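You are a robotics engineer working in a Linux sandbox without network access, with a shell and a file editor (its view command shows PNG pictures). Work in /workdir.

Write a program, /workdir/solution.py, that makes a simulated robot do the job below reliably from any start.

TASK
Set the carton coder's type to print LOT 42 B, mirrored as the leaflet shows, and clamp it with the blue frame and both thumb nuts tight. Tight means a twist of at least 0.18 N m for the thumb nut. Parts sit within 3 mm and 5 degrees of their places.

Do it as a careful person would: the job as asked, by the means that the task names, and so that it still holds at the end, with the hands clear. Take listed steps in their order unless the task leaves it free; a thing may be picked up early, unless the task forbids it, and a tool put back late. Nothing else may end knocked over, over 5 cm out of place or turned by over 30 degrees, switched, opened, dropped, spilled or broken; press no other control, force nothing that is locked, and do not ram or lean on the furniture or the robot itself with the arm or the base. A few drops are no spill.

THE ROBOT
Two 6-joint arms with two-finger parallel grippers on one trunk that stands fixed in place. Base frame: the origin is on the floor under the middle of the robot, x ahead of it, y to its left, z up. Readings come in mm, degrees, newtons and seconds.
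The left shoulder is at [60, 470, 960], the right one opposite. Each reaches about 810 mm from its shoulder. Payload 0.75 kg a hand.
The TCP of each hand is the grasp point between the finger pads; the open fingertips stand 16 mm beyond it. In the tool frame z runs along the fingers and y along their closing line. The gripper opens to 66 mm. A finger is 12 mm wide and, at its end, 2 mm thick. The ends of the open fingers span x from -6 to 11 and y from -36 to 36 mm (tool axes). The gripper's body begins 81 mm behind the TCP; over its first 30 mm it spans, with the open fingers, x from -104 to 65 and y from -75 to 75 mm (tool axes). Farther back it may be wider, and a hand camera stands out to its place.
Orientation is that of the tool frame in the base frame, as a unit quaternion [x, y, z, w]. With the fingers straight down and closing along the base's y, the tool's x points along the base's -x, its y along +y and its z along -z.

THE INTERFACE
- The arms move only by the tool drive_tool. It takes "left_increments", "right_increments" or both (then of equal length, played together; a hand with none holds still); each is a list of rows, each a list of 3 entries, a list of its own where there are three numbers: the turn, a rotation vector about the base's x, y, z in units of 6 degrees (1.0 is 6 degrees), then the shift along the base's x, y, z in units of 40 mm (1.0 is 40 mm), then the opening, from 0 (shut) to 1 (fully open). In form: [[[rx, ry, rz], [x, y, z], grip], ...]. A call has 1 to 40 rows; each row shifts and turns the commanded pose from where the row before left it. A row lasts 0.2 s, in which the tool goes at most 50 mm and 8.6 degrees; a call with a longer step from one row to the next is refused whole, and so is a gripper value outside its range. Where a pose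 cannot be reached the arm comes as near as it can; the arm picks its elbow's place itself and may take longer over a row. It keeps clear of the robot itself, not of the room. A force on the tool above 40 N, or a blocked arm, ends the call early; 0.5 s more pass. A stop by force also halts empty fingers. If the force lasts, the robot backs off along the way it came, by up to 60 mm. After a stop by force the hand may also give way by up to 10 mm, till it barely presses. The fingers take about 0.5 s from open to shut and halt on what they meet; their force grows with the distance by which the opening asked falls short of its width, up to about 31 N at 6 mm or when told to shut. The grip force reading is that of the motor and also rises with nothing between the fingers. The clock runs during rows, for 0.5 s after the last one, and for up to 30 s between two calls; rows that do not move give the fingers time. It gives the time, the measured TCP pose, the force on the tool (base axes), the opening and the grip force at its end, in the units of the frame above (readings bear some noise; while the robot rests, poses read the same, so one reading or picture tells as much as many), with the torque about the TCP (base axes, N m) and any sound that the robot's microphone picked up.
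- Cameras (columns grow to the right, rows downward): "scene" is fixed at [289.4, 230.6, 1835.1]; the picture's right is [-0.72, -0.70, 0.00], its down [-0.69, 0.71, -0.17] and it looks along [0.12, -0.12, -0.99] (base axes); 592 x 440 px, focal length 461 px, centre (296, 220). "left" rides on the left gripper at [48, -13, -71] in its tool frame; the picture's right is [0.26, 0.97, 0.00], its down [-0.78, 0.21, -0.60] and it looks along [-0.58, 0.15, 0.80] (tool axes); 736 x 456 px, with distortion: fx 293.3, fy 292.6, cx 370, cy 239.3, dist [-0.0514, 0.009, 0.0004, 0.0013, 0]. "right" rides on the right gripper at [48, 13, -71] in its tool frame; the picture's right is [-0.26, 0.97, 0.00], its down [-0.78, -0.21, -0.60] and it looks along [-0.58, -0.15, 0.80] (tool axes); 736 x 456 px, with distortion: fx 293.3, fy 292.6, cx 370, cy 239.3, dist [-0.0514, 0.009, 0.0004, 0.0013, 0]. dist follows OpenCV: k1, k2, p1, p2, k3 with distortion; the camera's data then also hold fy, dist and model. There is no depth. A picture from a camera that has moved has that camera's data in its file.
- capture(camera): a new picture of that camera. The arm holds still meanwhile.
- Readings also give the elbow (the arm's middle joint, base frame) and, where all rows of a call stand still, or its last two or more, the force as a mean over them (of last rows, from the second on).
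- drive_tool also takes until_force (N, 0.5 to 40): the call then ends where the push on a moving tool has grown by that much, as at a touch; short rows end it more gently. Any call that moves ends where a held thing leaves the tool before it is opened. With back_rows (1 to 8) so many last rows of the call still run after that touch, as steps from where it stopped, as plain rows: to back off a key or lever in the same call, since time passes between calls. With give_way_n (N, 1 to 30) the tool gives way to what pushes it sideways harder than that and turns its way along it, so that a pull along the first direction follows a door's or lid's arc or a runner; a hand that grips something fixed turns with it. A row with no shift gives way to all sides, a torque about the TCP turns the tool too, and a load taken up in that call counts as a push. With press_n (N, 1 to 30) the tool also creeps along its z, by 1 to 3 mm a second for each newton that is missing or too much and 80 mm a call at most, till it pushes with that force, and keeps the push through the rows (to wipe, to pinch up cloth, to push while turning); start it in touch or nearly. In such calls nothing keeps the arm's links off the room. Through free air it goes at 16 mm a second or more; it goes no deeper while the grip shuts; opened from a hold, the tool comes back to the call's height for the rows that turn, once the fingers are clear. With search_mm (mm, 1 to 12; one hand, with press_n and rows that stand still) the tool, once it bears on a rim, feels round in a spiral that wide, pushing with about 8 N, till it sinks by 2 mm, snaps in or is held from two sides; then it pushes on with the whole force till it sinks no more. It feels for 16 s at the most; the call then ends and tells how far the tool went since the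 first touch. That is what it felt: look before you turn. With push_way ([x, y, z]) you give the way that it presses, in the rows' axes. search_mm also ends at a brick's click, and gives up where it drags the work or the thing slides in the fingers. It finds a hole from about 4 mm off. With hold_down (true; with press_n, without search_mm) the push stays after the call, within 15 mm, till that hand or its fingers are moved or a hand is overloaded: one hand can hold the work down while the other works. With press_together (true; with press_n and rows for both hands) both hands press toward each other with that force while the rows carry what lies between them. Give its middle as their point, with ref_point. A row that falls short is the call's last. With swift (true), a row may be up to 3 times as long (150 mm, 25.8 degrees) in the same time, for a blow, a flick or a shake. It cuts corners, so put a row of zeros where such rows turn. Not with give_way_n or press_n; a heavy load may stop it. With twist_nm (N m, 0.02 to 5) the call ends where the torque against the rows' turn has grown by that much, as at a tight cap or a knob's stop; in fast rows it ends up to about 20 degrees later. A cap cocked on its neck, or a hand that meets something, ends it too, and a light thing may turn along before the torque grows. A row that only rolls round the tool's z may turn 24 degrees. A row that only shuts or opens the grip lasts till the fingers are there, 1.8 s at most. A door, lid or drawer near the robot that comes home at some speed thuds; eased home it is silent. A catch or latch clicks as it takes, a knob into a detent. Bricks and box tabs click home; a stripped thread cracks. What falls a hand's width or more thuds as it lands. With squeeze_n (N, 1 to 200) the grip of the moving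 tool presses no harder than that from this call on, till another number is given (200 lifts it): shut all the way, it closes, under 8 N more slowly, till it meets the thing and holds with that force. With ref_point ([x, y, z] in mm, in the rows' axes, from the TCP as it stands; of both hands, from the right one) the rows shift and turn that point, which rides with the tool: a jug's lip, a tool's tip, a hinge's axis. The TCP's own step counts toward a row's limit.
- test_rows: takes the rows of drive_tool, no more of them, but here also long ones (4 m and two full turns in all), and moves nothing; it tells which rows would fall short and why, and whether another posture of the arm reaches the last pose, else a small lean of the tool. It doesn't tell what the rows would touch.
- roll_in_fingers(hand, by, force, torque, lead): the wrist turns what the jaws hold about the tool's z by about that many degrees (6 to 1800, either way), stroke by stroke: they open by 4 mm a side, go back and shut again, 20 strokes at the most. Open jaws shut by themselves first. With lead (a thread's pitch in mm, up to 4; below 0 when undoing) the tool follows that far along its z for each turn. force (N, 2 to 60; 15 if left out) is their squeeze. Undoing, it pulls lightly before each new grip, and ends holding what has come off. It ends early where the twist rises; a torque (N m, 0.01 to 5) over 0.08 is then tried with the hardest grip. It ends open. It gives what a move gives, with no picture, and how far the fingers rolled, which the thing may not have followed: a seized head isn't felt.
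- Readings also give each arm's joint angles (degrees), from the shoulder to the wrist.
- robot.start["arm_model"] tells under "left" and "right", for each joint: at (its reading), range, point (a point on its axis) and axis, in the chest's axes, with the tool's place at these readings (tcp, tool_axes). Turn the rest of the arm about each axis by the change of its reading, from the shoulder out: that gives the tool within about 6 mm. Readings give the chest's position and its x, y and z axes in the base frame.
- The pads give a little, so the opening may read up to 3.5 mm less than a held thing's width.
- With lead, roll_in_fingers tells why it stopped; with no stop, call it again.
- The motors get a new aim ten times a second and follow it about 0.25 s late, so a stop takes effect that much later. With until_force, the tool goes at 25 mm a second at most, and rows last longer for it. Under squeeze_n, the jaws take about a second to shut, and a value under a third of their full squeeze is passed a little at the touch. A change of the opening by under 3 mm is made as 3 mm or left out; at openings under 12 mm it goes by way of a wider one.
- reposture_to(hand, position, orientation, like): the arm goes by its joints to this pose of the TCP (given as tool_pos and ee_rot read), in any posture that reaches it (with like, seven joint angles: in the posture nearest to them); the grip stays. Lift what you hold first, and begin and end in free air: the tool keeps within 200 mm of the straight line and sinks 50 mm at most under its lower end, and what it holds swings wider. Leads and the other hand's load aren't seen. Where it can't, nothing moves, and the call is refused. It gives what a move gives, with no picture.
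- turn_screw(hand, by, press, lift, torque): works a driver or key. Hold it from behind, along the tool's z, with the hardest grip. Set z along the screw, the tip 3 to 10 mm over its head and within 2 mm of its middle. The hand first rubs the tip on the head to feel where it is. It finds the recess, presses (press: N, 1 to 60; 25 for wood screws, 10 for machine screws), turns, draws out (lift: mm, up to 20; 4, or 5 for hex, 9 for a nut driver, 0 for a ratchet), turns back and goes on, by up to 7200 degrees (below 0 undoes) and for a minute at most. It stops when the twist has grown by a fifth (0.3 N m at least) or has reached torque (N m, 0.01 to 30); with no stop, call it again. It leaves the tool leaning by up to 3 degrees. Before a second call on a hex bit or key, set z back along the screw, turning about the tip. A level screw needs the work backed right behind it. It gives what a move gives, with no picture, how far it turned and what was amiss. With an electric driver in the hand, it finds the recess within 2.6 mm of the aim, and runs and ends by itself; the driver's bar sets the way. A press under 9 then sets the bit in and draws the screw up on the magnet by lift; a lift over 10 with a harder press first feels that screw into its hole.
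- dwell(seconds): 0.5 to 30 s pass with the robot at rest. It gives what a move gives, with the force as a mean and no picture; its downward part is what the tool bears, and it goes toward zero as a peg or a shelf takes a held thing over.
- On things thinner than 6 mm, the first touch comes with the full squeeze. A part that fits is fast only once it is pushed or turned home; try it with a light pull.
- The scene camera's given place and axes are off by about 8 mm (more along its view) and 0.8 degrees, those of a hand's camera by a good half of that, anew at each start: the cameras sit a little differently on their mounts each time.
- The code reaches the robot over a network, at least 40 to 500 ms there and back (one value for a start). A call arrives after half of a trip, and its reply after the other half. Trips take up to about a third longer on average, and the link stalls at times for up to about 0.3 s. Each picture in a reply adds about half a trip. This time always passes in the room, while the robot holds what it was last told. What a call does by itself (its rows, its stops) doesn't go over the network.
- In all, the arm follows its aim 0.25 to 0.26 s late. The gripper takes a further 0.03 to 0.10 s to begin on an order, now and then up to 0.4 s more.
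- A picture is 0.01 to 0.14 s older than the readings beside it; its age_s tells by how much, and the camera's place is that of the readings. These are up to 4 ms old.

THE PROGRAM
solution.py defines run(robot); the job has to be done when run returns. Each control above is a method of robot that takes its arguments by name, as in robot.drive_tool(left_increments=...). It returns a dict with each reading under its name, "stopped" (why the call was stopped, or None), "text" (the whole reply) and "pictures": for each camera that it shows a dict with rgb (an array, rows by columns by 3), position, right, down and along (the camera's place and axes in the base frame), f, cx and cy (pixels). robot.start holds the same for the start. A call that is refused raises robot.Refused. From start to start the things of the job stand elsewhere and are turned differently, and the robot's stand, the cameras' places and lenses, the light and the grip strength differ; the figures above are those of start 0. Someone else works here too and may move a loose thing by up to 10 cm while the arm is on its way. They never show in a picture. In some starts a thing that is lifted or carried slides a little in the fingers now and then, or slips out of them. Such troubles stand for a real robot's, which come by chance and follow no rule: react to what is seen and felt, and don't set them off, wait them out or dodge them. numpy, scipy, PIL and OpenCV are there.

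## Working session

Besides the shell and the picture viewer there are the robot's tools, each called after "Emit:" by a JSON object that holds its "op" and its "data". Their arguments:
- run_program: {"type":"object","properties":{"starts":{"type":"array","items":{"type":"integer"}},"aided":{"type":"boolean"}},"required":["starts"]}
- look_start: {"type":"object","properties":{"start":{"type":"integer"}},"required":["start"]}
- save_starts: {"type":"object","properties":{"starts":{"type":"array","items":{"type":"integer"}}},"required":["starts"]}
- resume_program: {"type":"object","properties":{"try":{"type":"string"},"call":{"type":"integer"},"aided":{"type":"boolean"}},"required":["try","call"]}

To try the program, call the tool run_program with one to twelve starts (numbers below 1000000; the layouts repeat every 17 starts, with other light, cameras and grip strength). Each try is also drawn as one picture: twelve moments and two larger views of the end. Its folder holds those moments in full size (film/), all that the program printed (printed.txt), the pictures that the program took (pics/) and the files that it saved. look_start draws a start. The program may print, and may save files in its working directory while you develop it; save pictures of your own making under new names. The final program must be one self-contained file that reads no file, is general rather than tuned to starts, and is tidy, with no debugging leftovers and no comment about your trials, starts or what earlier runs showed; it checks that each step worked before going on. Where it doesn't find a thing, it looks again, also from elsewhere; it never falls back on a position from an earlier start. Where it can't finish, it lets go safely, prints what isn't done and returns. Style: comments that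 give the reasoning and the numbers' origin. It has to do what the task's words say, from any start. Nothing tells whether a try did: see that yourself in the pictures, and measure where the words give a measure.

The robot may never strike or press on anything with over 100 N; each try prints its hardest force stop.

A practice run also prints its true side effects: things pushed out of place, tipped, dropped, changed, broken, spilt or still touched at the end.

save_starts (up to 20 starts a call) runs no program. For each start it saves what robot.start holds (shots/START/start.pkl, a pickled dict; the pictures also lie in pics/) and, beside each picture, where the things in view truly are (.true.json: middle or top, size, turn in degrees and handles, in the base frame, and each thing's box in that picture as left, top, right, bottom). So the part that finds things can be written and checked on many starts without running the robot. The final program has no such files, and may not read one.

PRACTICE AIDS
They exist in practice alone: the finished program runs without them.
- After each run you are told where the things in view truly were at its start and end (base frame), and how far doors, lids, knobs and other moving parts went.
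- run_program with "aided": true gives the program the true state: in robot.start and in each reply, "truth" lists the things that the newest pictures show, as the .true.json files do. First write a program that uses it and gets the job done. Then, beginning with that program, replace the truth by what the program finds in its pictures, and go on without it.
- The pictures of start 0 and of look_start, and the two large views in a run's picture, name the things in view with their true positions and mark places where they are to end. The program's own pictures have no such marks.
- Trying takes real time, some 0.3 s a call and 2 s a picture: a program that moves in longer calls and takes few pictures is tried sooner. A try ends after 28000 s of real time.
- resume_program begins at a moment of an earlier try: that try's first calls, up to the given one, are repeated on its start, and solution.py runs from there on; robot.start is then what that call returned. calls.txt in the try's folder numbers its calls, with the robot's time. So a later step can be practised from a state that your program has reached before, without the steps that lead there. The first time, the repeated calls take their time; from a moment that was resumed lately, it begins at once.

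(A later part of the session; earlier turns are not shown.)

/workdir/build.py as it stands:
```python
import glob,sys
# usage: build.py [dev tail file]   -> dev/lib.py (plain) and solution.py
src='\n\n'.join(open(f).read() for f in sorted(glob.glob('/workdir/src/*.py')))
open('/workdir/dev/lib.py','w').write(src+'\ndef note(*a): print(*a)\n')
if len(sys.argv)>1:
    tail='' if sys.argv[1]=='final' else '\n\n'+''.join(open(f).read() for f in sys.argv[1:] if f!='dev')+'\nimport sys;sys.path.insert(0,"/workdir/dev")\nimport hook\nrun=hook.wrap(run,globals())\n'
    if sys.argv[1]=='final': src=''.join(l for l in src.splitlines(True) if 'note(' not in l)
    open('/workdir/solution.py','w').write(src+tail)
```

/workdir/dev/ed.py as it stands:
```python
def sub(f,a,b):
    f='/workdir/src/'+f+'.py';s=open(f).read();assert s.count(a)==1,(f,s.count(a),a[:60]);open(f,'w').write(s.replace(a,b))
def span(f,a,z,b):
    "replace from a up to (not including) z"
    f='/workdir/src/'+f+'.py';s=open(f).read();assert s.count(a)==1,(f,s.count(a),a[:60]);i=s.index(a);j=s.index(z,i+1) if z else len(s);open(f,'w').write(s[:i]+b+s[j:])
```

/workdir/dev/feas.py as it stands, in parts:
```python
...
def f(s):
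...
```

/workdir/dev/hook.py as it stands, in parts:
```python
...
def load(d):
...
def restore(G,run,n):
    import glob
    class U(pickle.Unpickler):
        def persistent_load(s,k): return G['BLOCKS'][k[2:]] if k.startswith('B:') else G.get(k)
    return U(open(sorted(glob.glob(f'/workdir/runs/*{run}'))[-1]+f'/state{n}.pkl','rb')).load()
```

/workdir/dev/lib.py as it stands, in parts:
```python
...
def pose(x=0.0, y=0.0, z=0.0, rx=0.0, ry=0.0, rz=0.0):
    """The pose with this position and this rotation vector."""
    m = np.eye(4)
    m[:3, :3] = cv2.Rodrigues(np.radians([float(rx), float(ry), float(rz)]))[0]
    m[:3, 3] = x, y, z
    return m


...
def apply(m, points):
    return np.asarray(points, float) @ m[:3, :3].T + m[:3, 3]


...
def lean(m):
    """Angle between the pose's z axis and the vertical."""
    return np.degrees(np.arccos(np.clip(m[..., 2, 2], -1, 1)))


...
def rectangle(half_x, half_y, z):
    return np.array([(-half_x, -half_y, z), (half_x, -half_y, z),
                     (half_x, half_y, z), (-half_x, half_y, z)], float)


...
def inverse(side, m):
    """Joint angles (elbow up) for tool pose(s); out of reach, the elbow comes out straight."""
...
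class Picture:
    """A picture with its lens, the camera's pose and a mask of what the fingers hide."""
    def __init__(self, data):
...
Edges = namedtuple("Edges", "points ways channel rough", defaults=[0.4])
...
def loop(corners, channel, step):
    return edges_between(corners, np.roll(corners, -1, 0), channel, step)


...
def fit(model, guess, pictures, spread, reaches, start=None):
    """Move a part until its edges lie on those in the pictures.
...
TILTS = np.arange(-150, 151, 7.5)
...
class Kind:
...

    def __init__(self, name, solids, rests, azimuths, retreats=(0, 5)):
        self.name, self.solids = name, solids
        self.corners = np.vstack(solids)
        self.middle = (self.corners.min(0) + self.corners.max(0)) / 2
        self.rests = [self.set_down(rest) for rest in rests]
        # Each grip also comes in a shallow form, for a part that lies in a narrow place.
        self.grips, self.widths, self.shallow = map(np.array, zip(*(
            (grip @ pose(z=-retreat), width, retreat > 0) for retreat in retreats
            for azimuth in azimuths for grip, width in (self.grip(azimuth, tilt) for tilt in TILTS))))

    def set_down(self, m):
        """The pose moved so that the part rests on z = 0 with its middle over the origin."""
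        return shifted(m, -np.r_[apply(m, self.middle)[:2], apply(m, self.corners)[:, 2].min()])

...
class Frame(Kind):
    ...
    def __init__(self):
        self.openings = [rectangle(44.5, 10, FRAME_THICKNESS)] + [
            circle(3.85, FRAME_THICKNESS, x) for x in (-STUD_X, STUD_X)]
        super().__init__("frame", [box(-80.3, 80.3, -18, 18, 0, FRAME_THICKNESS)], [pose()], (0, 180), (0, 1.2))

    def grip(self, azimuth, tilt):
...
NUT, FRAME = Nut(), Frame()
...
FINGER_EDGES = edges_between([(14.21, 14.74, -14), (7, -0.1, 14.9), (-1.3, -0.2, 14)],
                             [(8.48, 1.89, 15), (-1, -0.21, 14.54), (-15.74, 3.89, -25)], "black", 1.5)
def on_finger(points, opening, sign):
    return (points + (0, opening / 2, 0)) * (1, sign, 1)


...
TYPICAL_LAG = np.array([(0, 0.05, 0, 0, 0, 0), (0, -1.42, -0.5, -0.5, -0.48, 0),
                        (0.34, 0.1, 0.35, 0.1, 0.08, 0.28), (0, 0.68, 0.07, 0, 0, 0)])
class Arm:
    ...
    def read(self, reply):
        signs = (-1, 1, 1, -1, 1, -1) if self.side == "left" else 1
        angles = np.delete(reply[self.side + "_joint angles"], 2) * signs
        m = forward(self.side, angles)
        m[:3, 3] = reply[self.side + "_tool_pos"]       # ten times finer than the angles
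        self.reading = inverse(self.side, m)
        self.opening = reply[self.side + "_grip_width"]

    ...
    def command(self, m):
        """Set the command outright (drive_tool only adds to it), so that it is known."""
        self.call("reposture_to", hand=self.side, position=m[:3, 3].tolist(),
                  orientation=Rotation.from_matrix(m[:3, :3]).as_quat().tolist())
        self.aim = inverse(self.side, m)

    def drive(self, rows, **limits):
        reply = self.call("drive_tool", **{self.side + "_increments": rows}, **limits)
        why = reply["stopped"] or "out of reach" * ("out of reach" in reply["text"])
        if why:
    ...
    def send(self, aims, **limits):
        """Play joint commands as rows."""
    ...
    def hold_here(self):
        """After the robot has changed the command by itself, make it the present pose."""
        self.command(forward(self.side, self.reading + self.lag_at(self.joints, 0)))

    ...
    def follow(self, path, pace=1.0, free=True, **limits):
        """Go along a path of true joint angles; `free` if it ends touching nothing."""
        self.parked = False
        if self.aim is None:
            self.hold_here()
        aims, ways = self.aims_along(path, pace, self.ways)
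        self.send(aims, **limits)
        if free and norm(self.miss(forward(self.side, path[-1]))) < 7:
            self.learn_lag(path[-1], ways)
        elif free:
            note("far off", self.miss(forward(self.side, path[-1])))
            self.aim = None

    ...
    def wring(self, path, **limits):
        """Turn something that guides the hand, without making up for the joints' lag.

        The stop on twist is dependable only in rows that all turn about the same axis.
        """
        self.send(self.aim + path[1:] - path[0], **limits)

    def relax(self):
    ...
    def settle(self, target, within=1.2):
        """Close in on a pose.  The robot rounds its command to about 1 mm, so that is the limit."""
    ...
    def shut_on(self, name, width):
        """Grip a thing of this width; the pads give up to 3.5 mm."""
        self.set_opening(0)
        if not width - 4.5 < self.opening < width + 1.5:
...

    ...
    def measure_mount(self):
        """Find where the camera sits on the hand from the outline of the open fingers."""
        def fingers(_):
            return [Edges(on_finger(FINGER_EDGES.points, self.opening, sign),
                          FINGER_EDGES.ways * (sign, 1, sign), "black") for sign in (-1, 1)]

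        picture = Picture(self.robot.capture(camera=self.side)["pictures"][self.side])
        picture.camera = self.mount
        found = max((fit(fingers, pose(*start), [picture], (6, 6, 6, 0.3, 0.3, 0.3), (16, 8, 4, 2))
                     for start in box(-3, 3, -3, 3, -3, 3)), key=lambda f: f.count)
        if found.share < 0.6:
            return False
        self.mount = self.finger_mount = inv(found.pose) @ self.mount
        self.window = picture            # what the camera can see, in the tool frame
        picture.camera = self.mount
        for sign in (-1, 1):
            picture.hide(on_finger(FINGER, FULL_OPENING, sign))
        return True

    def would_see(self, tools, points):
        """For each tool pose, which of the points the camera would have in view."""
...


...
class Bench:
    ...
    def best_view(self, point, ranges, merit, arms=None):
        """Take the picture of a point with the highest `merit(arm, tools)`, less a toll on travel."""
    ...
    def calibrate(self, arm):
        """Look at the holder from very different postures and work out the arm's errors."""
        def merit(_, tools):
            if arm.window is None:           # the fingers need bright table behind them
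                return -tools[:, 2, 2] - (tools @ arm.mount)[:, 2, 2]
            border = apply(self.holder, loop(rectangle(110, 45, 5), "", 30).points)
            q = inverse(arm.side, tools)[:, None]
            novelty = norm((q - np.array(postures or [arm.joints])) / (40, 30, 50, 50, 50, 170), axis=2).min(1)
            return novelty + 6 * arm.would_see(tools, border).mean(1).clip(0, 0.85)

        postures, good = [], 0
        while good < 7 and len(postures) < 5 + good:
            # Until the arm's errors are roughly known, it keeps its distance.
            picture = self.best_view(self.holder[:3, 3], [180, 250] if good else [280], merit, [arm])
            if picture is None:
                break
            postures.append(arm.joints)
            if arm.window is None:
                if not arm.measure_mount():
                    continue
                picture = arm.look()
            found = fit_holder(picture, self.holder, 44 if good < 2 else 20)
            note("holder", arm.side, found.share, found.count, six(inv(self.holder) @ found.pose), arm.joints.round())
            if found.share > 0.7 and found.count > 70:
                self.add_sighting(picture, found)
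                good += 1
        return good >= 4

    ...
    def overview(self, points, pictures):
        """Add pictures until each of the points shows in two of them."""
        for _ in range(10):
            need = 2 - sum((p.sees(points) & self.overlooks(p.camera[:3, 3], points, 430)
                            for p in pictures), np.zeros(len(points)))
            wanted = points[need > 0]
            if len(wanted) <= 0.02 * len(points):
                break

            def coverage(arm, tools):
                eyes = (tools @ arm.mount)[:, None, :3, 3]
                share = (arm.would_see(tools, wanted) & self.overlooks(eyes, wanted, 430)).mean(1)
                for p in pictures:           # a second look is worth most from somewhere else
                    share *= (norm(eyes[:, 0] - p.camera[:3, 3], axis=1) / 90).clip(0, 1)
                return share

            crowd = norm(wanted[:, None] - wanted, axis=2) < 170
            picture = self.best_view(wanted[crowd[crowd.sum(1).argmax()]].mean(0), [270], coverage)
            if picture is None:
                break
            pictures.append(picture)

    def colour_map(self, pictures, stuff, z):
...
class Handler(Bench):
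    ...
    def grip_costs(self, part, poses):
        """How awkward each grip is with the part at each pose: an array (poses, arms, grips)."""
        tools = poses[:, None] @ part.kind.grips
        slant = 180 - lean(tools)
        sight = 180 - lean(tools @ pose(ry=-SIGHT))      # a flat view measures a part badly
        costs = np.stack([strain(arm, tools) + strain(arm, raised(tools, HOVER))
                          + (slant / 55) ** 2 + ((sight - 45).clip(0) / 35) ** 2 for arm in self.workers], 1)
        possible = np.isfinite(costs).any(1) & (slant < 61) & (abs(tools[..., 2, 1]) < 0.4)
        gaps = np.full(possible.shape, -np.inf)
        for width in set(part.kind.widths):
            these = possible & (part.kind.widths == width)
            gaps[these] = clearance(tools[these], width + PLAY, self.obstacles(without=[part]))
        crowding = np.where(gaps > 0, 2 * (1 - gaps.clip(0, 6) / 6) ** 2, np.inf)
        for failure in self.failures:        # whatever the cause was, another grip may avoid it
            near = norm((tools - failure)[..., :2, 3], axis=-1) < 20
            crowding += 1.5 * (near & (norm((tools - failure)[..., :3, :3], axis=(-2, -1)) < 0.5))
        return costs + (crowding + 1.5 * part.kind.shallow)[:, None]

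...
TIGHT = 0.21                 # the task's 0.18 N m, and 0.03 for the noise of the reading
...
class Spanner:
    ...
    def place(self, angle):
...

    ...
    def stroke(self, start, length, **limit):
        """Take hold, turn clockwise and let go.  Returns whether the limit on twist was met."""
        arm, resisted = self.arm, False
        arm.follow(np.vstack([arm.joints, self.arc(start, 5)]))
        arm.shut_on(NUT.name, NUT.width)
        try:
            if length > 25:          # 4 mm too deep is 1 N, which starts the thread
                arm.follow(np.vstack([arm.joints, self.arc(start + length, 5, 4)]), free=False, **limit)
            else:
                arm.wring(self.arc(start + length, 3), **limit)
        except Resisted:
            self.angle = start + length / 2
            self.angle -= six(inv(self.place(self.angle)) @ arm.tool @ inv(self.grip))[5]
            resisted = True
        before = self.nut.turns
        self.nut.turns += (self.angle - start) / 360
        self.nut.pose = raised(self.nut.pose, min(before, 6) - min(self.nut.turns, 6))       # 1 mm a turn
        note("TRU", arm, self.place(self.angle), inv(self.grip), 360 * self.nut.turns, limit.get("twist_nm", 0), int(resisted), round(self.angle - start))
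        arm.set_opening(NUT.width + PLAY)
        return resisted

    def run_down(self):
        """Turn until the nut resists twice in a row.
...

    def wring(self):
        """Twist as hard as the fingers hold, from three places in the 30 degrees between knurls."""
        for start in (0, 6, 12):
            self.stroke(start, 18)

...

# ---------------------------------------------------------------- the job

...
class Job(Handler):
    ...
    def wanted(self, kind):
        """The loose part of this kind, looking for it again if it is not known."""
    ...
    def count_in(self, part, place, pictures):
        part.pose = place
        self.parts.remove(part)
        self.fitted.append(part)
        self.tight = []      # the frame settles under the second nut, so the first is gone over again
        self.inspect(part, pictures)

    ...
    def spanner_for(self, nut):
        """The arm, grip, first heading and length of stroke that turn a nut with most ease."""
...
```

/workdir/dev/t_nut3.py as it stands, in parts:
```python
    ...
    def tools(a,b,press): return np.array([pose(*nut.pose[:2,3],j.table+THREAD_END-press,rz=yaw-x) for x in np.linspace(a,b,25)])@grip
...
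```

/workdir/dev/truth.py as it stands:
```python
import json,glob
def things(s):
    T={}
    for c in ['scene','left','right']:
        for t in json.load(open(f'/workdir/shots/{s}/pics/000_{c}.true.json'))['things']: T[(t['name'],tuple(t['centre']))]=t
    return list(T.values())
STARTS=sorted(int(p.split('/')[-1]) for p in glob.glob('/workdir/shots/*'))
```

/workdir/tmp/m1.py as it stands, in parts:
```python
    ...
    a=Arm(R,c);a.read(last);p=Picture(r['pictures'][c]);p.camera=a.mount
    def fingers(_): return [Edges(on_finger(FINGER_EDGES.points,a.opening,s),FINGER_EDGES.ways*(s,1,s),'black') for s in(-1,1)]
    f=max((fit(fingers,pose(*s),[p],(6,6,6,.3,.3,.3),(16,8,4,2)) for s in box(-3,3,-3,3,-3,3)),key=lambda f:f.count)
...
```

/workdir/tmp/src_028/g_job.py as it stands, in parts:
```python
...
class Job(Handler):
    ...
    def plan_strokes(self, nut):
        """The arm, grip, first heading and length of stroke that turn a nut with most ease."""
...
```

```bash
cd /workdir && cat > tmp/l1.py <<'E'
import sys;sys.path.insert(0,'/workdir/dev')
import hook,glob,re,lib
from lib import *
np.set_printoptions(suppress=True,precision=2,linewidth=200)
G=vars(lib);G['REC']=None
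for R in sys.argv[1:]:
    ns=sorted(int(re.findall(r'(\d+).pkl',f)[0]) for f in glob.glob(f'/workdir/runs/{R}/state*.pkl'))
    for n in ns[:1]+ns[-4:]:
        j=hook.restore(G,R,n);print(R,n,*[a.lag[0] for a in j.arms])
    prev=None;show=0;c=0
    for n,(name,k,r) in enumerate(hook.load('/workdir/runs/'+R)):
        if name=='capture': continue
        if name=='reposture_to' and n>10 and c<5:
            c+=1;h=k['hand'];m=np.eye(4);m[:3,:3]=Rotation.from_quat(k['orientation']).as_matrix();m[:3,3]=k['position'];show=2
            a=[x for x in j.arms if x.side==h][0];a.read(prev);print(n,h,'before',inverse(h,m)-a.reading,end=' ')
        elif show:
            for t,s,_ in k[h+'_increments']: m[:3,:3]=Rotation.from_rotvec(np.radians(np.array(t)*6)).as_matrix()@m[:3,:3];m[:3,3]+=np.array(s)*40
        if show: a.read(r);show-=1;print('|',inverse(h,m)-a.reading,end=' ' if show else '\n')
        prev=r
E
python3 tmp/l1.py 031_start16 031_start15
```

```text
031_start16 65 [-0.01  0.04 -0.17 -0.03  0.06 -0.03] [ 0.02  0.08 -0.08 -0.01 -0.03  0.13]
031_start16 198 [-0.02 -0.09  0.05  0.01  0.03 -0.07] [ 0.03  0.06 -0.1  -0.01 -0.06  0.08]
031_start16 374 [-0.02 -0.07  0.05 -0.02  0.05 -0.06] [-0.01 -0.03  0.02  0.09 -0.07 -0.11]
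031_start16 382 [-0.01 -0.07  0.22  0.08  0.04 -0.28] [-0.03 -0.02  0.01  0.04 -0.1  -0.04]
031_start16 394 [-0.17 -0.08  0.28  0.08 -0.08 -0.42] [-0.03 -0.02  0.01  0.04 -0.1  -0.04]
76 left before [ 0.05 -1.63 -0.78 -0.14 -0.06 -0.05] | [ 0.06 -1.71 -0.59 -0.17 -0.05 -0.1 ] | [ 0.3  -0.66 -1.06 -0.17  0.03 -0.12]
336 right before [ 0.11 -1.46 -0.36  0.1  -0.31  0.08] | [ 0.1  -1.41 -0.47  0.09 -0.15  0.09] | [-0.49 -0.57 -1.01  0.54 -0.06 -0.73]
341 right before [ 0.04 -1.49 -0.39  0.14 -0.28  0.03] | [ 0.04 -1.41 -0.55  0.13 -0.21  0.06] | [-0.34 -0.65 -0.89  0.35 -0.06 -0.38]
358 right before [ 0.01 -1.57 -0.42  0.13 -0.21 -0.04] | [ 0.02 -1.6  -0.34  0.12  0.04 -0.01] | [-0.39 -0.55 -1.12  0.2   0.45 -0.55]
474 left before [-0.62 -1.43  0.77  0.2  -0.81 -1.41] | [-0.44 -1.47 -0.19  0.19  0.09 -0.73] | [-0.27 -2.16 -0.13 -0.18  0.02 -0.11]
031_start15 79 [-0.05  0.16 -0.18  0.   -0.   -0.  ] [-0.12  0.14  0.07 -0.04 -0.23  0.07]
031_start15 381 [ 0.13  0.26  0.32  0.12 -0.19  0.17] [-0.04  0.39 -0.42  0.03  0.13 -0.01]
031_start15 396 [ 0.08  0.17  0.51  0.   -0.19  0.15] [-0.04  0.39 -0.42  0.03  0.13 -0.01]
031_start15 536 [ 0.09  0.17  0.26 -0.17 -0.13  0.04] [-0.04  0.39 -0.42  0.03  0.13 -0.01]
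031_start15 586 [ 0.1   0.11  0.33 -0.06 -0.08  0.  ] [ 0.02  0.29 -0.23  0.01 -0.02  0.15]
334 right before [-0.12 -1.04 -1.07  0.02  0.17 -0.06] | [-0.12 -1.09 -0.89  0.02 -0.16 -0.04] | [-0.23 -1.32 -0.77  0.15  0.31 -0.43]
339 right before [-0.05 -1.09 -1.08  0.04  0.19 -0.07] | [-0.04 -1.14 -0.65  0.04 -0.28 -0.06] | [ 0.09 -1.98 -0.55  0.01  0.34 -0.14]
356 right before [-0.03 -1.   -0.83  0.05  0.26 -0.03] | [-0.01 -1.01 -0.78  0.05  0.53 -0.01] | [ 0.22 -2.11 -0.18  0.12 -0.01 -0.46]
498 left before [ 0.27 -1.77 -0.1  -0.09 -0.07  0.18] | [ 0.29 -1.88  0.11 -0.08 -0.47  0.18] | [-0.31 -0.58 -1.21  0.16  0.14 -0.19]
503 left before [ 0.16 -1.75 -0.18 -0.11 -0.15  0.17] | [ 0.15 -1.76 -0.15 -0.1  -0.16  0.15] | [-0.23 -0.91 -0.44  0.04 -0.13 -0.17]
```

```bash
cd /workdir && python3 - <<'E'
import sys;sys.path.insert(0,'dev')
from ed import *
sub('d_arm','''        self.aim = inverse(self.side, m)

''','''        self.aim = inverse(self.side, m)
        self.lag[0] = TYPICAL_LAG[0]         # this term had taken up the drift of the old command
        self.lag_doubt[:6, :6] += 0.15 ** 2 * np.eye(6)

''')
sub('d_arm','''        """
        self.send(self.aim + path[1:]''','''        """
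        if self.aim is None:
            self.hold_here()
        self.send(self.aim + path[1:]''')
span('d_arm','''        def fingers(_):''','''        self.mount = self.finger_mount''','''        fingers = [Edges(on_finger(FINGER_EDGES.points, self.opening, sign),
                         FINGER_EDGES.ways * (sign, 1, sign), "black") for sign in (-1, 1)]
        picture = Picture(self.robot.capture(camera=self.side)["pictures"][self.side])
        picture.camera = self.mount
        starts = np.mgrid[-12:13:6, -12:13:6, -12:13:8].reshape(3, -1).T      # three times the usual error
        found = max((fit(lambda _: fingers, pose(*start), [picture], (6, 6, 6, 0.3, 0.3, 0.3), (16, 8, 4, 2))
                     for start in starts), key=lambda f: f.count)
        if found.share < 0.75:           # one finger alone makes up to 0.65
            return False
''')
span('e_bench','''            if arm.window is None:           # the fingers''','''        postures, good''','''            q = inverse(arm.side, tools)[:, None]
            novelty = norm((q - np.array(postures or [arm.joints])) / (40, 30, 50, 50, 50, 170), axis=2).min(1)
            if arm.window is None:           # the fingers need bright table behind them
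                return 0.1 * len(postures) * novelty - tools[:, 2, 2] - (tools @ arm.mount)[:, 2, 2]
            border = apply(self.holder, loop(rectangle(110, 45, 5), "", 30).points)
            return novelty + 6 * arm.would_see(tools, border).mean(1).clip(0, 0.85)

''')
sub('e_bench','''            picture = self.best_view(wanted[crowd[crowd.sum(1).argmax()]].mean(0), [270], coverage)
            if picture is None:
                break
            pictures.append(picture)
''','''            middle = wanted[crowd[crowd.sum(1).argmax()]].mean(0)
            picture = self.best_view(middle, [270], coverage)
            if picture is None:              # out of every camera's reach
                points = points[norm(points - middle, axis=1) > 120]
            else:
                pictures.append(picture)
''')
sub('g_job','''        arm.shut_on(NUT.name, NUT.width)
        try:''','''        arm.settle(self.place(start) @ self.grip, 3)
        arm.shut_on(NUT.name, NUT.width)
        try:''')
span('g_job','''    def wring(self):''','''# ---------------------------------------------------------------- the job''','''    def wring(self, rounds):
        """Twist as hard as the fingers hold, from three places in the 30 degrees between knurls."""
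        for start in (0, 6, 12) * rounds:
            self.stroke(start, 18)

    def tighten(self):
        """Returns whether the nut has stood the twist that makes it tight."""
        self.run_down()
        self.wring(3)                # the frame bends, so the nut yields for up to 90 degrees more
        for start in (0, 6, 0, 6):
            stood = self.stroke(start, 24, twist_nm=TIGHT)
            self.wring(2)            # after a stop the wrist swings back, which may loosen the nut
            if stood:
                return True
        return False


''')
sub('g_job','''        self.tight = []      # the frame settles under the second nut, so the first is gone over again
''','')
E
python3 build.py dev; cat dev/feas.py
```

```text
import sys;sys.path.insert(0,'/workdir/dev')
from dbg import *
from truth import *
import lib,types,hook,multiprocessing as mp
lib.note=lambda *a:0
ROOM=hook.restore(vars(lib),'026_start2',207).room
K=dict(BLOCKS,nut=NUT,frame=FRAME)
def make(s):
    j=Job(types.SimpleNamespace(start=pickle.load(open(f'/workdir/shots/{s}/start.pkl','rb'))));T=things(s)
    h=[t for t in T if t['name']=='type holder'][0];j.holder=pose(*h['centre'][:2],h['centre'][2]-22,rz=h['yaw'])@pose(-45);j.workers=j.arms
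    j.room=2*cv2.distanceTransform(np.pad(np.ones(ROOM.shape,np.uint8),1),cv2.DIST_L2,5)[1:-1,1:-1]
    for t in T:
        k=K.get(NAMES.get(t['name'].replace(' type block','')))
        if k: j.parts.append(Part(k,pose(*t['centre'],rz=t['yaw'])@(pose(rx=100) if t['tilt']==100 else pose(ry=90) if t['tilt']==90 else pose())@pose(*-k.middle),1))
        if t['name'] in('type board','frame rest'):
            g=j.work_area(2,4);j.room=np.minimum(j.room,distance(g,[Obstacle(inv(pose(*t['centre'],rz=t['yaw'])),np.array(t['size'])/2)])).astype(np.float32)
    return j
def f(s):
    try: j=make(s)
    except IndexError: return f'{s} no holder'
    o=[]
    def pick(arm,part,g): arm.held,arm.hold,arm.grip_index=part,inv(part.kind.grips[g]),g;o.append('%s%d%s'%(arm.side[0],TILTS[g%len(TILTS)],'s'*int(part.kind.shallow[g])))
    def put(arm,tool): arm.held.pose=arm.held.kind.settled(tool@arm.hold,j.table);arm.held=None
    class Done(Exception): pass
    def hover(arm,place):
        p=arm.held;arm.held=None;j.parts.remove(p);j.fitted.append(p);place=place.copy();place[2,3]={NUT:34.4,FRAME:22.4}.get(p.kind,14.4);place[0,3]+=4*(p.kind.stuff=='brass');p.pose=j.holder@place
        if lean(place)>1: o.append('R')
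        if p.kind.stuff=='brass':
            L=sys._getframe(1).f_locals;x=L['stop'];o.append('<'*int(x<L['home']));place[0,3]=x;p.pose=j.holder@place;front=x+L['half']
            for other,x in reversed(L['row']): other.pose=j.holder@pose(max(x,front+other.kind.length/2),0,FLOOR);front+=other.kind.length
        st=strain(arm,p.pose@inv(arm.hold))
        if st>.3: o.append('!%.1f'%st)
        raise Done
    def tighten(n): a,g,y,l=j.plan_strokes(n);o.append('[%s%d/%d]'%(a.side[0],round(180-lean(g)),l));j.tight+=1
    j.pick,j.put_down,j.hover,j.tighten,j.survey=pick,put,hover,tighten,lambda:0
    while j.undone():
        try: j.next_step()
        except Done: pass
        except Trouble as t: o.append('## '+str(t));break
        o.append(' ')
    return f'{s}: '+''.join(o)
if __name__=='__main__':
    for l in mp.Pool(2).imap(f,[int(a) for a in sys.argv[1:]]): print(l)
```

```bash
cd /workdir && python3 - <<'E'
import sys;sys.path.insert(0,'dev')
from truth import *
print([t for t in things(0) if t['name'] in('frame rest','marker pen','marker cap','type board')])
from ed import *
span('c_parts','''    def __init__(self, name, solids, rests''','''    def set_down''','''    def __init__(self, name, solids, rests, azimuths, retreats=(0, 5), shifts=(0,)):
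        self.name, self.solids = name, solids
        self.corners = np.vstack(solids)
        self.middle = (self.corners.min(0) + self.corners.max(0)) / 2
        self.rests = [self.set_down(rest) for rest in rests]
        # Shallow grips suit a narrow place and off-centre ones a far one, but both are less safe.
        self.grips, self.widths, self.risks = map(np.array, zip(*(
            (pose(shift) @ grip @ pose(z=-retreat), width, 1.5 * (retreat > 0) + abs(shift) / 25)
            for shift in shifts for retreat in retreats for azimuth in azimuths
            for grip, width in (self.grip(azimuth, tilt) for tilt in TILTS))))

''')
sub('c_parts','''[pose()], (0, 180), (0, 1.2))''','''[pose()], (0, 180),
                         retreats=(0, 1.2), shifts=(0, -25, 25))''')
sub('f_hand','(crowding + 1.5 * part.kind.shallow)','(crowding + part.kind.risks)')
s=open('dev/feas.py').read()
s=s.replace("'s'*int(part.kind.shallow[g])","{0:'',1:'o',1.5:'s',2.5:'so'}[part.kind.risks[g]]")
s=s.replace("a,g,y,l=j.plan_strokes(n);o.append('[%s%d/%d]'%(a.side[0],round(180-lean(g)),l));j.tight+=1","p=j.spanner_for(n);o.append('[%s%d/%d]'%(p.arm.side[0],round(180-lean(p.grip)),p.longest));j.tight.append(n)")
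open('dev/feas.py','w').write(s)
E
python3 build.py dev; OMP_NUM_THREADS=1 python3 dev/feas.py 0 1 2 3 4 5 6 7 8 9 10 11 12 13 14 15 16 25 27 40 61 112 131 146 148 160
```

```text
[{'name': 'type board', 'centre': [392.0, 139.0, 754.0], 'size': [330.0, 48.0, 8.0], 'yaw': -91.0, 'tilt': 0, 'foot_top_z': [750.0, 758.0], 'box': [464, 87, 756, 172]}, {'name': 'frame rest', 'centre': [395.0, -209.0, 756.0], 'size': [120.0, 48.0, 12.0], 'yaw': -85.0, 'tilt': 0, 'foot_top_z': [750.0, 762.0], 'box': [294, 162, 382, 215]}, {'name': 'marker pen', 'centre': [645.0, 205.0, 759.0], 'size': [18.0, 18.0, 126.0], 'yaw': 7.0, 'tilt': 90, 'foot_top_z': [746.0, 772.0], 'box': [582, 277, 627, 288]}, {'name': 'marker cap', 'centre': [638.0, 257.0, 758.0], 'size': [18.0, 20.0, 40.0], 'yaw': 7.0, 'tilt': 90, 'foot_top_z': [745.0, 772.0]}]
0: l22r30 r-7l37 l30 l-30 r37 l37 [r22/90] l-15 [l15/60] 
1: r30r-7 r15 l0r15 r37 r7 l0r30 [r0/180] l22 [r22/60] 
2: l30< r22 l-22 r22 r15 l45 [r0/180] l7 [l15/120] 
3: l0r0 l22r0 l30r0 l-7r0 r0 r37 [r0/180] r7 [r15/90] 
4: l0r37r7 l0r15 r15 l0r22 r15 r0 [r0/180] r30 [r22/60] multiprocessing.pool.RemoteTraceback: 
"""
Traceback (most recent call last):
  File "/workdir/dev/feas.py", line 37, in f
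    try: j.next_step()
         ~~~~~~~~~~~^^
  File "/workdir/dev/lib.py", line 1734, in next_step
    {FRAME: self.set_frame, NUT: self.set_nut}.get(kind, self.set_block)(self.focus)
    ~~~~~~~~~~~~~~~~~~~~~~~~~~~~~~~~~~~~~~~~~~~~~~~~~~~~~~~~~~~~~~~~~~~~^^^^^^^^^^^^
  File "/workdir/dev/lib.py", line 1825, in set_block
    arm, choice = self.bring(part, entries, tolls)
                  ~~~~~~~~~~^^^^^^^^^^^^^^^^^^^^^^
  File "/workdir/dev/lib.py", line 1804, in bring
    arm = self.fetch(part, costs.min(0))
  File "/workdir/dev/lib.py", line 1493, in fetch
    self.read_type(part, arm.look())
                         ~~~~~~~~^^
  File "/workdir/dev/lib.py", line 894, in look
    picture = Picture(self.robot.capture(camera=self.side)["pictures"][self.side])
                      ^^^^^^^^^^^^^^^^^^
AttributeError: 'types.SimpleNamespace' object has no attribute 'capture'
"""

The above exception was the direct cause of the following exception:

Traceback (most recent call last):
  File "/workdir/dev/feas.py", line 43, in <module>
    for l in mp.Pool(2).imap(f,[int(a) for a in sys.argv[1:]]): print(l)
             ~~~~~~~~~~~~~~~^^^^^^^^^^^^^^^^^^^^^^^^^^^^^^^^^^
AttributeError: 'types.SimpleNamespace' object has no attribute 'capture'
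```

```bash
cd /workdir && ls && wc -l src/*.py && cat dev/feas.py && cat build.py
```

```text
build.py
dev
mont.py
o
pics
runs
shots
solution.py
src
start0
tmp
v
  134 src/a_geo.py
  215 src/b_vision.py
  323 src/c_parts.py
  304 src/d_arm.py
  412 src/e_bench.py
  218 src/f_hand.py
  324 src/g_job.py
 1930 total
import sys;sys.path.insert(0,'/workdir/dev')
from dbg import *
from truth import *
import lib,types,hook,multiprocessing as mp
lib.note=lambda *a:0
ROOM=hook.restore(vars(lib),'026_start2',207).room
K=dict(BLOCKS,nut=NUT,frame=FRAME)
def make(s):
    j=Job(types.SimpleNamespace(start=pickle.load(open(f'/workdir/shots/{s}/start.pkl','rb'))));T=things(s)
    h=[t for t in T if t['name']=='type holder'][0];j.holder=pose(*h['centre'][:2],h['centre'][2]-22,rz=h['yaw'])@pose(-45);j.workers=j.arms
    j.room=2*cv2.distanceTransform(np.pad(np.ones(ROOM.shape,np.uint8),1),cv2.DIST_L2,5)[1:-1,1:-1]
    for t in T:
        k=K.get(NAMES.get(t['name'].replace(' type block','')))
        if k: j.parts.append(Part(k,pose(*t['centre'],rz=t['yaw'])@(pose(rx=100) if t['tilt']==100 else pose(ry=90) if t['tilt']==90 else pose())@pose(*-k.middle),1))
        if t['name'] in('type board','frame rest'):
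            g=j.work_area(2,4);j.room=np.minimum(j.room,distance(g,[Obstacle(inv(pose(*t['centre'],rz=t['yaw'])),np.array(t['size'])/2)])).astype(np.float32)
    return j
def f(s):
    try: j=make(s)
    except IndexError: return f'{s} no holder'
    o=[]
    def pick(arm,part,g): arm.held,arm.hold,arm.grip_index=part,inv(part.kind.grips[g]),g;o.append('%s%d%s'%(arm.side[0],TILTS[g%len(TILTS)],{0:'',1:'o',1.5:'s',2.5:'so'}[part.kind.risks[g]]))
    def put(arm,tool): arm.held.pose=arm.held.kind.settled(tool@arm.hold,j.table);arm.held=None
    class Done(Exception): pass
    def hover(arm,place):
        p=arm.held;arm.held=None;j.parts.remove(p);j.fitted.append(p);place=place.copy();place[2,3]={NUT:34.4,FRAME:22.4}.get(p.kind,14.4);place[0,3]+=4*(p.kind.stuff=='brass');p.pose=j.holder@place
        if lean(place)>1: o.append('R')
        if p.kind.stuff=='brass':
            L=sys._getframe(1).f_locals;x=L['stop'];o.append('<'*int(x<L['home']));place[0,3]=x;p.pose=j.holder@place;front=x+L['half']
            for other,x in reversed(L['row']): other.pose=j.holder@pose(max(x,front+other.kind.length/2),0,FLOOR);front+=other.kind.length
        st=strain(arm,p.pose@inv(arm.hold))
        if st>.3: o.append('!%.1f'%st)
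        raise Done
    def tighten(n): p=j.spanner_for(n);o.append('[%s%d/%d]'%(p.arm.side[0],round(180-lean(p.grip)),p.longest));j.tight.append(n)
    j.pick,j.put_down,j.hover,j.tighten,j.survey=pick,put,hover,tighten,lambda:0
    while j.undone():
        try: j.next_step()
        except Done: pass
        except Trouble as t: o.append('## '+str(t));break
        o.append(' ')
    return f'{s}: '+''.join(o)
if __name__=='__main__':
    for l in mp.Pool(2).imap(f,[int(a) for a in sys.argv[1:]]): print(l)
import glob,sys
# usage: build.py [dev tail file]   -> dev/lib.py (plain) and solution.py
src='\n\n'.join(open(f).read() for f in sorted(glob.glob('/workdir/src/*.py')))
open('/workdir/dev/lib.py','w').write(src+'\ndef note(*a): print(*a)\n')
if len(sys.argv)>1:
    tail='' if sys.argv[1]=='final' else '\n\n'+''.join(open(f).read() for f in sys.argv[1:] if f!='dev')+'\nimport sys;sys.path.insert(0,"/workdir/dev")\nimport hook\nrun=hook.wrap(run,globals())\n'
    if sys.argv[1]=='final': src=''.join(l for l in src.splitlines(True) if 'note(' not in l)
    open('/workdir/solution.py','w').write(src+tail)
```

```bash
cd /workdir && cat src/g_job.py
```

```text
# ---------------------------------------------------------------- turning a nut

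TIGHT = 0.21                 # the task's 0.18 N m, and 0.03 for the noise of the reading
SEATED = 0.15                # a free nut takes under 0.1 N m
FREE_TURNS = 5.6             # a nut comes down on the frame after six turns or a little more


class Spanner:
    """One hand at one nut, which it turns stroke by stroke round the stud's axis."""

    def __init__(self, arm, nut, grip, yaw, longest):
        self.arm, self.nut, self.grip, self.yaw, self.longest = arm, nut, grip, yaw, longest
        self.angle = 0               # where in its stroke the hand is

    def place(self, angle):
        return pose(*self.nut.pose[:3, 3], rz=self.yaw - angle)

    def arc(self, end, step, press=0):
        """The joint path from the hand's present angle to another."""
        angles = np.linspace(self.angle, end, 1 + max(1, round(abs(end - self.angle) / step)))
        self.angle = end
        return inverse(self.arm.side, raised([self.place(angle) for angle in angles], -press) @ self.grip)

    def stroke(self, start, length, **limit):
        """Take hold, turn clockwise and let go.  Returns whether the limit on twist was met."""
        arm, resisted = self.arm, False
        arm.follow(np.vstack([arm.joints, self.arc(start, 5)]))
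        arm.settle(self.place(start) @ self.grip, 3)
        arm.shut_on(NUT.name, NUT.width)
        try:
            if length > 25:          # 4 mm too deep is 1 N, which starts the thread
                arm.follow(np.vstack([arm.joints, self.arc(start + length, 5, 4)]), free=False, **limit)
            else:
                arm.wring(self.arc(start + length, 3), **limit)
        except Resisted:
            self.angle = start + length / 2
            self.angle -= six(inv(self.place(self.angle)) @ arm.tool @ inv(self.grip))[5]
            resisted = True
        before = self.nut.turns
        self.nut.turns += (self.angle - start) / 360
        self.nut.pose = raised(self.nut.pose, min(before, 6) - min(self.nut.turns, 6))       # 1 mm a turn
        note("TRU", arm, self.place(self.angle), inv(self.grip), 360 * self.nut.turns, limit.get("twist_nm", 0), int(resisted), round(self.angle - start))
        arm.set_opening(NUT.width + PLAY)
        return resisted

    def run_down(self):
        """Turn until the nut resists twice in a row.

        Fingers that slip far roll off the nut, so the strokes are short where it may resist.
        """
        resisted = 0
        while resisted < 2 and self.nut.turns < 7.5:
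            length = 24 if resisted else np.clip(360 * (FREE_TURNS - self.nut.turns), 24, self.longest)
            resisted = resisted + 1 if self.stroke(0, length, twist_nm=SEATED) else 0

    def wring(self, rounds):
        """Twist as hard as the fingers hold, from three places in the 30 degrees between knurls."""
        for start in (0, 6, 12) * rounds:
            self.stroke(start, 18)

    def tighten(self):
        """Returns whether the nut has stood the twist that makes it tight."""
        self.run_down()
        self.wring(3)                # the frame bends, so the nut yields for up to 90 degrees more
        for start in (0, 6, 0, 6):
            stood = self.stroke(start, 24, twist_nm=TIGHT)
            self.wring(2)            # after a stop the wrist swings back, which may loosen the nut
            if stood:
                return True
        return False


# ---------------------------------------------------------------- the job

ROLLS = (0, -4, 4)           # blocks and frame have the play to go in leaning: 15 mm more reach
ORDER = [BLOCKS[name] for name in ROW] + [FRAME, NUT, NUT]


class Job(Handler):
    """The leaflet's steps: the four blocks, the frame, then each nut put on and tightened."""

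    def __init__(self, robot):
        super().__init__(robot)
        self.tight = []              # the nuts that are known to be tight
        self.focus = None            # the part being worked on

    def undone(self):
        return ([f"the {kind.name} is not in its place" for kind in ORDER[len(self.fitted):]]
                + ["a nut is not tight"] * (2 - len(self.tight)))

    def work(self):
        """Take step after step.  After a trouble, free the hands, look again and go on."""
        troubles, upset = 0, False
        while self.undone():
            note("STATE", self, len(self.fitted), upset)
            try:
                if upset:
                    self.recover()
                upset = False
                self.next_step()
            except Trouble as trouble:
                note("TROUBLE", trouble)
                troubles, upset = troubles + 1, True
                if troubles > 12:
                    raise
                print(f"Trying again: {trouble}")

    def next_step(self):
        slack = [part for part in self.fitted if part.kind is NUT and part not in self.tight]
        if slack:
            self.focus = slack[-1]
            self.tighten(self.focus)
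        else:
            kind = ORDER[len(self.fitted)]
            self.focus = self.wanted(kind)
            {FRAME: self.set_frame, NUT: self.set_nut}.get(kind, self.set_block)(self.focus)

    def wanted(self, kind):
        """The loose part of this kind, looking for it again if it is not known."""
        if not any(part.kind is kind for part in self.parts):
            self.survey()
        known = [part for part in self.parts if part.kind is kind]
        if not known:
            raise Trouble(f"the {kind.name} is not to be seen")
        return max(known, key=lambda part: part.score)

    def recover(self):
        """Free the hands and look at what is now where the trouble was."""
        self.failures += [arm.tool for arm in self.workers]
        self.free_hands()
        if self.focus in self.fitted and not self.sits(self.focus, []):
            self.fitted.remove(self.focus)
            self.parts.append(self.focus)
        if self.focus in self.parts:
            self.survey(self.focus.middle)

    # ---- putting parts in their places

    def sight_holder(self, arm, picture):
        """Where this picture has the holder: the calibration's last error drops out."""
        for part in self.fitted + [Part(arm.held.kind, arm.tool @ arm.hold, 1)]:
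            for solid in part.kind.solids:
                picture.hide(apply(part.pose, solid), 4)
        found = fit(pocket_edges, self.holder, [picture], (2, 2, 1.5, 0.4, 0.4, 0.6), (8, 5, 3, 2))
        note("PIC", "sight", picture, arm.tool[:3, 3], 65, [(pocket_edges, found.pose)])
        note("sight", found.share, found.count, six(inv(self.holder) @ found.pose))
        return found.pose if found.count > 15 else self.holder

    def hover(self, arm, place):
        """Bring the held part to a pose in the holder's frame and see how things really stand."""
        self.travel(arm, self.holder @ place @ inv(arm.hold))
        picture = arm.look()
        self.check_hold(arm, picture)
        return self.sight_holder(arm, picture)

    @staticmethod
    def seat(arm, goal, depth):
        """Lower the held part by `depth` to its goal; if it lands on a rim, stir it till it drops.

        The arm gives 4 mm a newton, so aiming a few millimetres too deep is a light push.
        """
        def height():
            note("seat", six(inv(goal) @ arm.tool @ arm.hold), arm.opening)
            return (arm.tool @ arm.hold)[2, 3] - goal[2, 3]

        arm.line(raised(goal, depth + 4) @ inv(arm.hold), 0.3, free=False)
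        arm.line(raised(goal, depth - 8) @ inv(arm.hold), 0.1, free=False)
        for radius in (2.5, 4, 5.5):
            level = height()
            if level < depth - 3.5:
                break
            t = np.linspace(0, 1, 60)
            size = np.minimum(1, 6 * np.minimum(t, 1 - t))
            poses = [goal @ pose(r * np.cos(a), r * np.sin(a), level - 6, rz=0.4 * r * np.sin(2.5 * a))
                     for r, a in zip(radius * size, 4 * np.pi * t)]
            arm.follow(inverse(arm.side, np.array(poses) @ inv(arm.hold)), 0.06, free=False)
        else:
            if height() > depth - 3.5:
                return False
        arm.line(raised(goal, -6) @ inv(arm.hold), 0.15, free=False)
        return height() < depth / 2      # from there it drops home, should the fingers hold it up

    def bring(self, part, places, tolls=0):
        """Fetch a part for the handiest of these places (holder frame): the arm, and which one."""
        costs = self.grip_costs(part, self.holder @ places) + tolls
        arm = self.fetch(part, costs.min(0))
        note("STATE", self, part.kind.name)
        return arm, costs[:, self.workers.index(arm), arm.grip_index].argmin()

    def set_block(self, part):
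        """Stand a block in the pocket 4 mm behind the row and slide it up toward the handle.

        Where the arm is short of reach, the block stays at a stop that leaves 23 mm for the
        next one, which then pushes it on.
        """
        half = part.kind.length / 2
        row = [(other, (inv(self.holder) @ other.pose)[0, 3]) for other in self.fitted]
        home = POCKET_END - sum(other.kind.length for other in self.fitted) - half
        touch = min([home] + [x - other.kind.length / 2 - half for other, x in row])
        stops, rolls = np.array([(stop, roll) for stop in (home, min(home, 23 + half - POCKET_END))
                                 for roll in ROLLS]).T
        entries = np.array([pose(min(stop, touch) - 4, 0, FLOOR, rx=roll) for stop, roll in zip(stops, rolls)])
        ends = np.array([pose(stop + 4, 0, FLOOR, rx=roll) for stop, roll in zip(stops, rolls)])
        tolls = (np.stack([strain(arm, self.holder @ ends[:, None] @ part.kind.grips) for arm in self.workers], 1)
                 + (0.3 * (stops < home) + abs(rolls) / 5)[:, None, None]
                 + np.where(part.kind.widths == 18, 0, np.inf))      # by the flanks: the ends must be free
        arm, choice = self.bring(part, entries, tolls)
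        entry, stop = entries[choice], stops[choice]
        snug = entry[0, 3] - half < 1 - POCKET_END       # the last block goes down along its neighbour
        note("entry", entry[0, 3], stop, home, rolls[choice], snug)
        for _ in range(3):
            holder = self.hover(arm, raised(entry, FACE_Z + 6))
            arm.line(holder @ raised(entry, RIM - FLOOR + 6) @ inv(arm.hold), 0.3)
            if self.seat(arm, holder @ entry @ pose(4.5 * snug), RIM - FLOOR):
                break
        else:
            raise Trouble(f"the {part.kind.name} does not go into the pocket")
        for beyond in (4, 8):
            level = (inv(holder) @ arm.tool @ arm.hold)[2, 3]
            arm.line(holder @ pose(stop + beyond, 0, level - 2, rx=rolls[choice]) @ inv(arm.hold), 0.1, free=False)
            reached = min((inv(holder) @ arm.tool @ arm.hold)[0, 3], home)
            note("pushed", six(inv(holder @ pose(stop, 0, FLOOR)) @ arm.tool @ arm.hold))
            if reached > stop - 1:
                break
        front = reached + half
        for other, x in reversed(row):
            other.pose = self.holder @ pose(max(x, front + other.kind.length / 2), 0, FLOOR)
            front += other.kind.length
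        self.leave(arm, pose(reached, 0, FLOOR))

    def set_frame(self, part):
        places = np.array([pose(0, 0, FLOOR + FOOT, rz=yaw) @ pose(rx=roll) for yaw in (0, 180) for roll in ROLLS])
        # Raised, because the fingertips are meant to come down on the holder's rim.
        arm, choice = self.bring(part, raised(places, 4), lean(places)[:, None, None] / 5)
        self.slip_over_studs(arm, places[choice])

    def set_nut(self, part):
        taken = [apply(inv(self.holder), nut.middle)[0] for nut in self.fitted if nut.kind is NUT]
        x = -np.sign(taken[0]) * STUD_X if taken else STUD_X
        if norm(apply(inv(self.holder), part.middle)[:2] - (x, 0)) < 5 and lean(part.pose) < 20:
            self.count_in(part, self.holder @ pose(x, 0, part.pose[2, 3] - self.table), [])
        else:
            places = np.array([pose(x, 0, THREAD_START, rz=yaw) for yaw in range(0, 360, 15)])
            arm, choice = self.bring(part, places)
            self.slip_over_studs(arm, places[choice])

    def slip_over_studs(self, arm, place):
        depth = STUD_TOP - place[2, 3]
        for _ in range(3):
            if self.seat(arm, self.hover(arm, raised(place, depth + 11)) @ place, depth):
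                return self.leave(arm, pose(*place[:3, 3], rz=heading(place[:, 0])))
        raise Trouble(f"the {arm.held.kind.name} does not go over the stud")

    def leave(self, arm, place):
        part = arm.held
        self.let_go(arm, self.holder @ place)
        self.count_in(part, part.pose, [arm.look()])

    def count_in(self, part, place, pictures):
        part.pose = place
        self.parts.remove(part)
        self.fitted.append(part)
        self.inspect(part, pictures)

    def inspect(self, part, pictures):
        if not self.sits(part, pictures):
            raise Trouble(f"the {part.kind.name} does not sit in its place")

    def sits(self, part, pictures):
        """Whether views from two sides show a part at its pose, and a block the right way round.

        The limits are the task's 3 mm and 5 degrees, and 1.5 mm for the error of the views.
        """
        views = self.close_ups(part.pose[:3, 3], part.kind.size - 6, pictures)
        found, reversed_ = (fit(part.kind.marks, part.pose @ pose(rz=yaw), views, (3, 3, 3, 2, 2, 4), (8, 4, 2))
                            for yaw in (0, 180))
        off = inv(part.pose) @ found.pose
        for view in views: note("PIC", "check%d" % views.index(view), view, part.middle, 40 + 50 * (part.kind is FRAME), [(part.kind.marks, found.pose)])
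        note("inspect", part.kind.name, found.share, found.count, six(off), reversed_.share)
        return found.share > max(0.5, reversed_.share - 0.12) and norm(off[:3, 3]) < 4.5 and lean(off) < 5

    # ---- tightening

    def spanner_for(self, nut):
        """The arm, grip, first heading and length of stroke that turn a nut with most ease."""
        yaws, spans = np.arange(0, -360, -15), (2, 3, 4, 6, 8, 12)
        low = np.r_[nut.pose[:2, 3], self.table + THREAD_END]
        costs = self.grip_costs(nut, np.array([pose(*low, rz=yaw) for yaw in yaws]))[..., :len(TILTS)]
        strokes = np.array([np.max([np.roll(costs, -k, 0) for k in range(span + 1)], 0) + 3 / span
                            for span in spans]) + (TILTS / 40) ** 2
        if np.isinf(strokes.min()):
            raise Trouble("no hand can turn the nut")
        span, first, a, g = np.unravel_index(strokes.argmin(), strokes.shape)
        note("strokes", self.workers[a].side, TILTS[g], 15 * spans[span], strokes.min())
        return Spanner(self.workers[a], nut, NUT.grips[g], yaws[first], 15 * spans[span])

    def tighten(self, nut):
        spanner = self.spanner_for(nut)
        arm, level = spanner.arm, nut.pose[2, 3]
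        arm.grip = 1.0
        self.travel(arm, raised(spanner.place(0), HOVER + 10) @ spanner.grip)
        self.measure(nut, arm.look(), 3)
        nut.pose = pose(*nut.pose[:2, 3], level)
        arm.grip = (NUT.width + PLAY) / FULL_OPENING
        arm.settle(spanner.place(0) @ spanner.grip, 1.6)
        proven = spanner.tighten()
        arm.line(raised(arm.tool, HOVER), 0.3)
        nut.pose[2, 3] = self.table + THREAD_END
        self.inspect(nut, [arm.look()])
        if not proven:
            print("A nut is down and as tight as the fingers can turn it, but its twist is not proven.")
        self.tight.append(nut)


def run(robot):
    job = Job(robot)
    try:
        job.find_holder()
        job.survey(pictures=[picture for picture, _, _ in job.sightings])
        job.work()
    except Trouble as trouble:
        print(f"Giving up: {trouble}.  Not done: {', '.join(job.undone())}.")
    note("STATE", job, "end", job.undone())
    job.withdraw()
```

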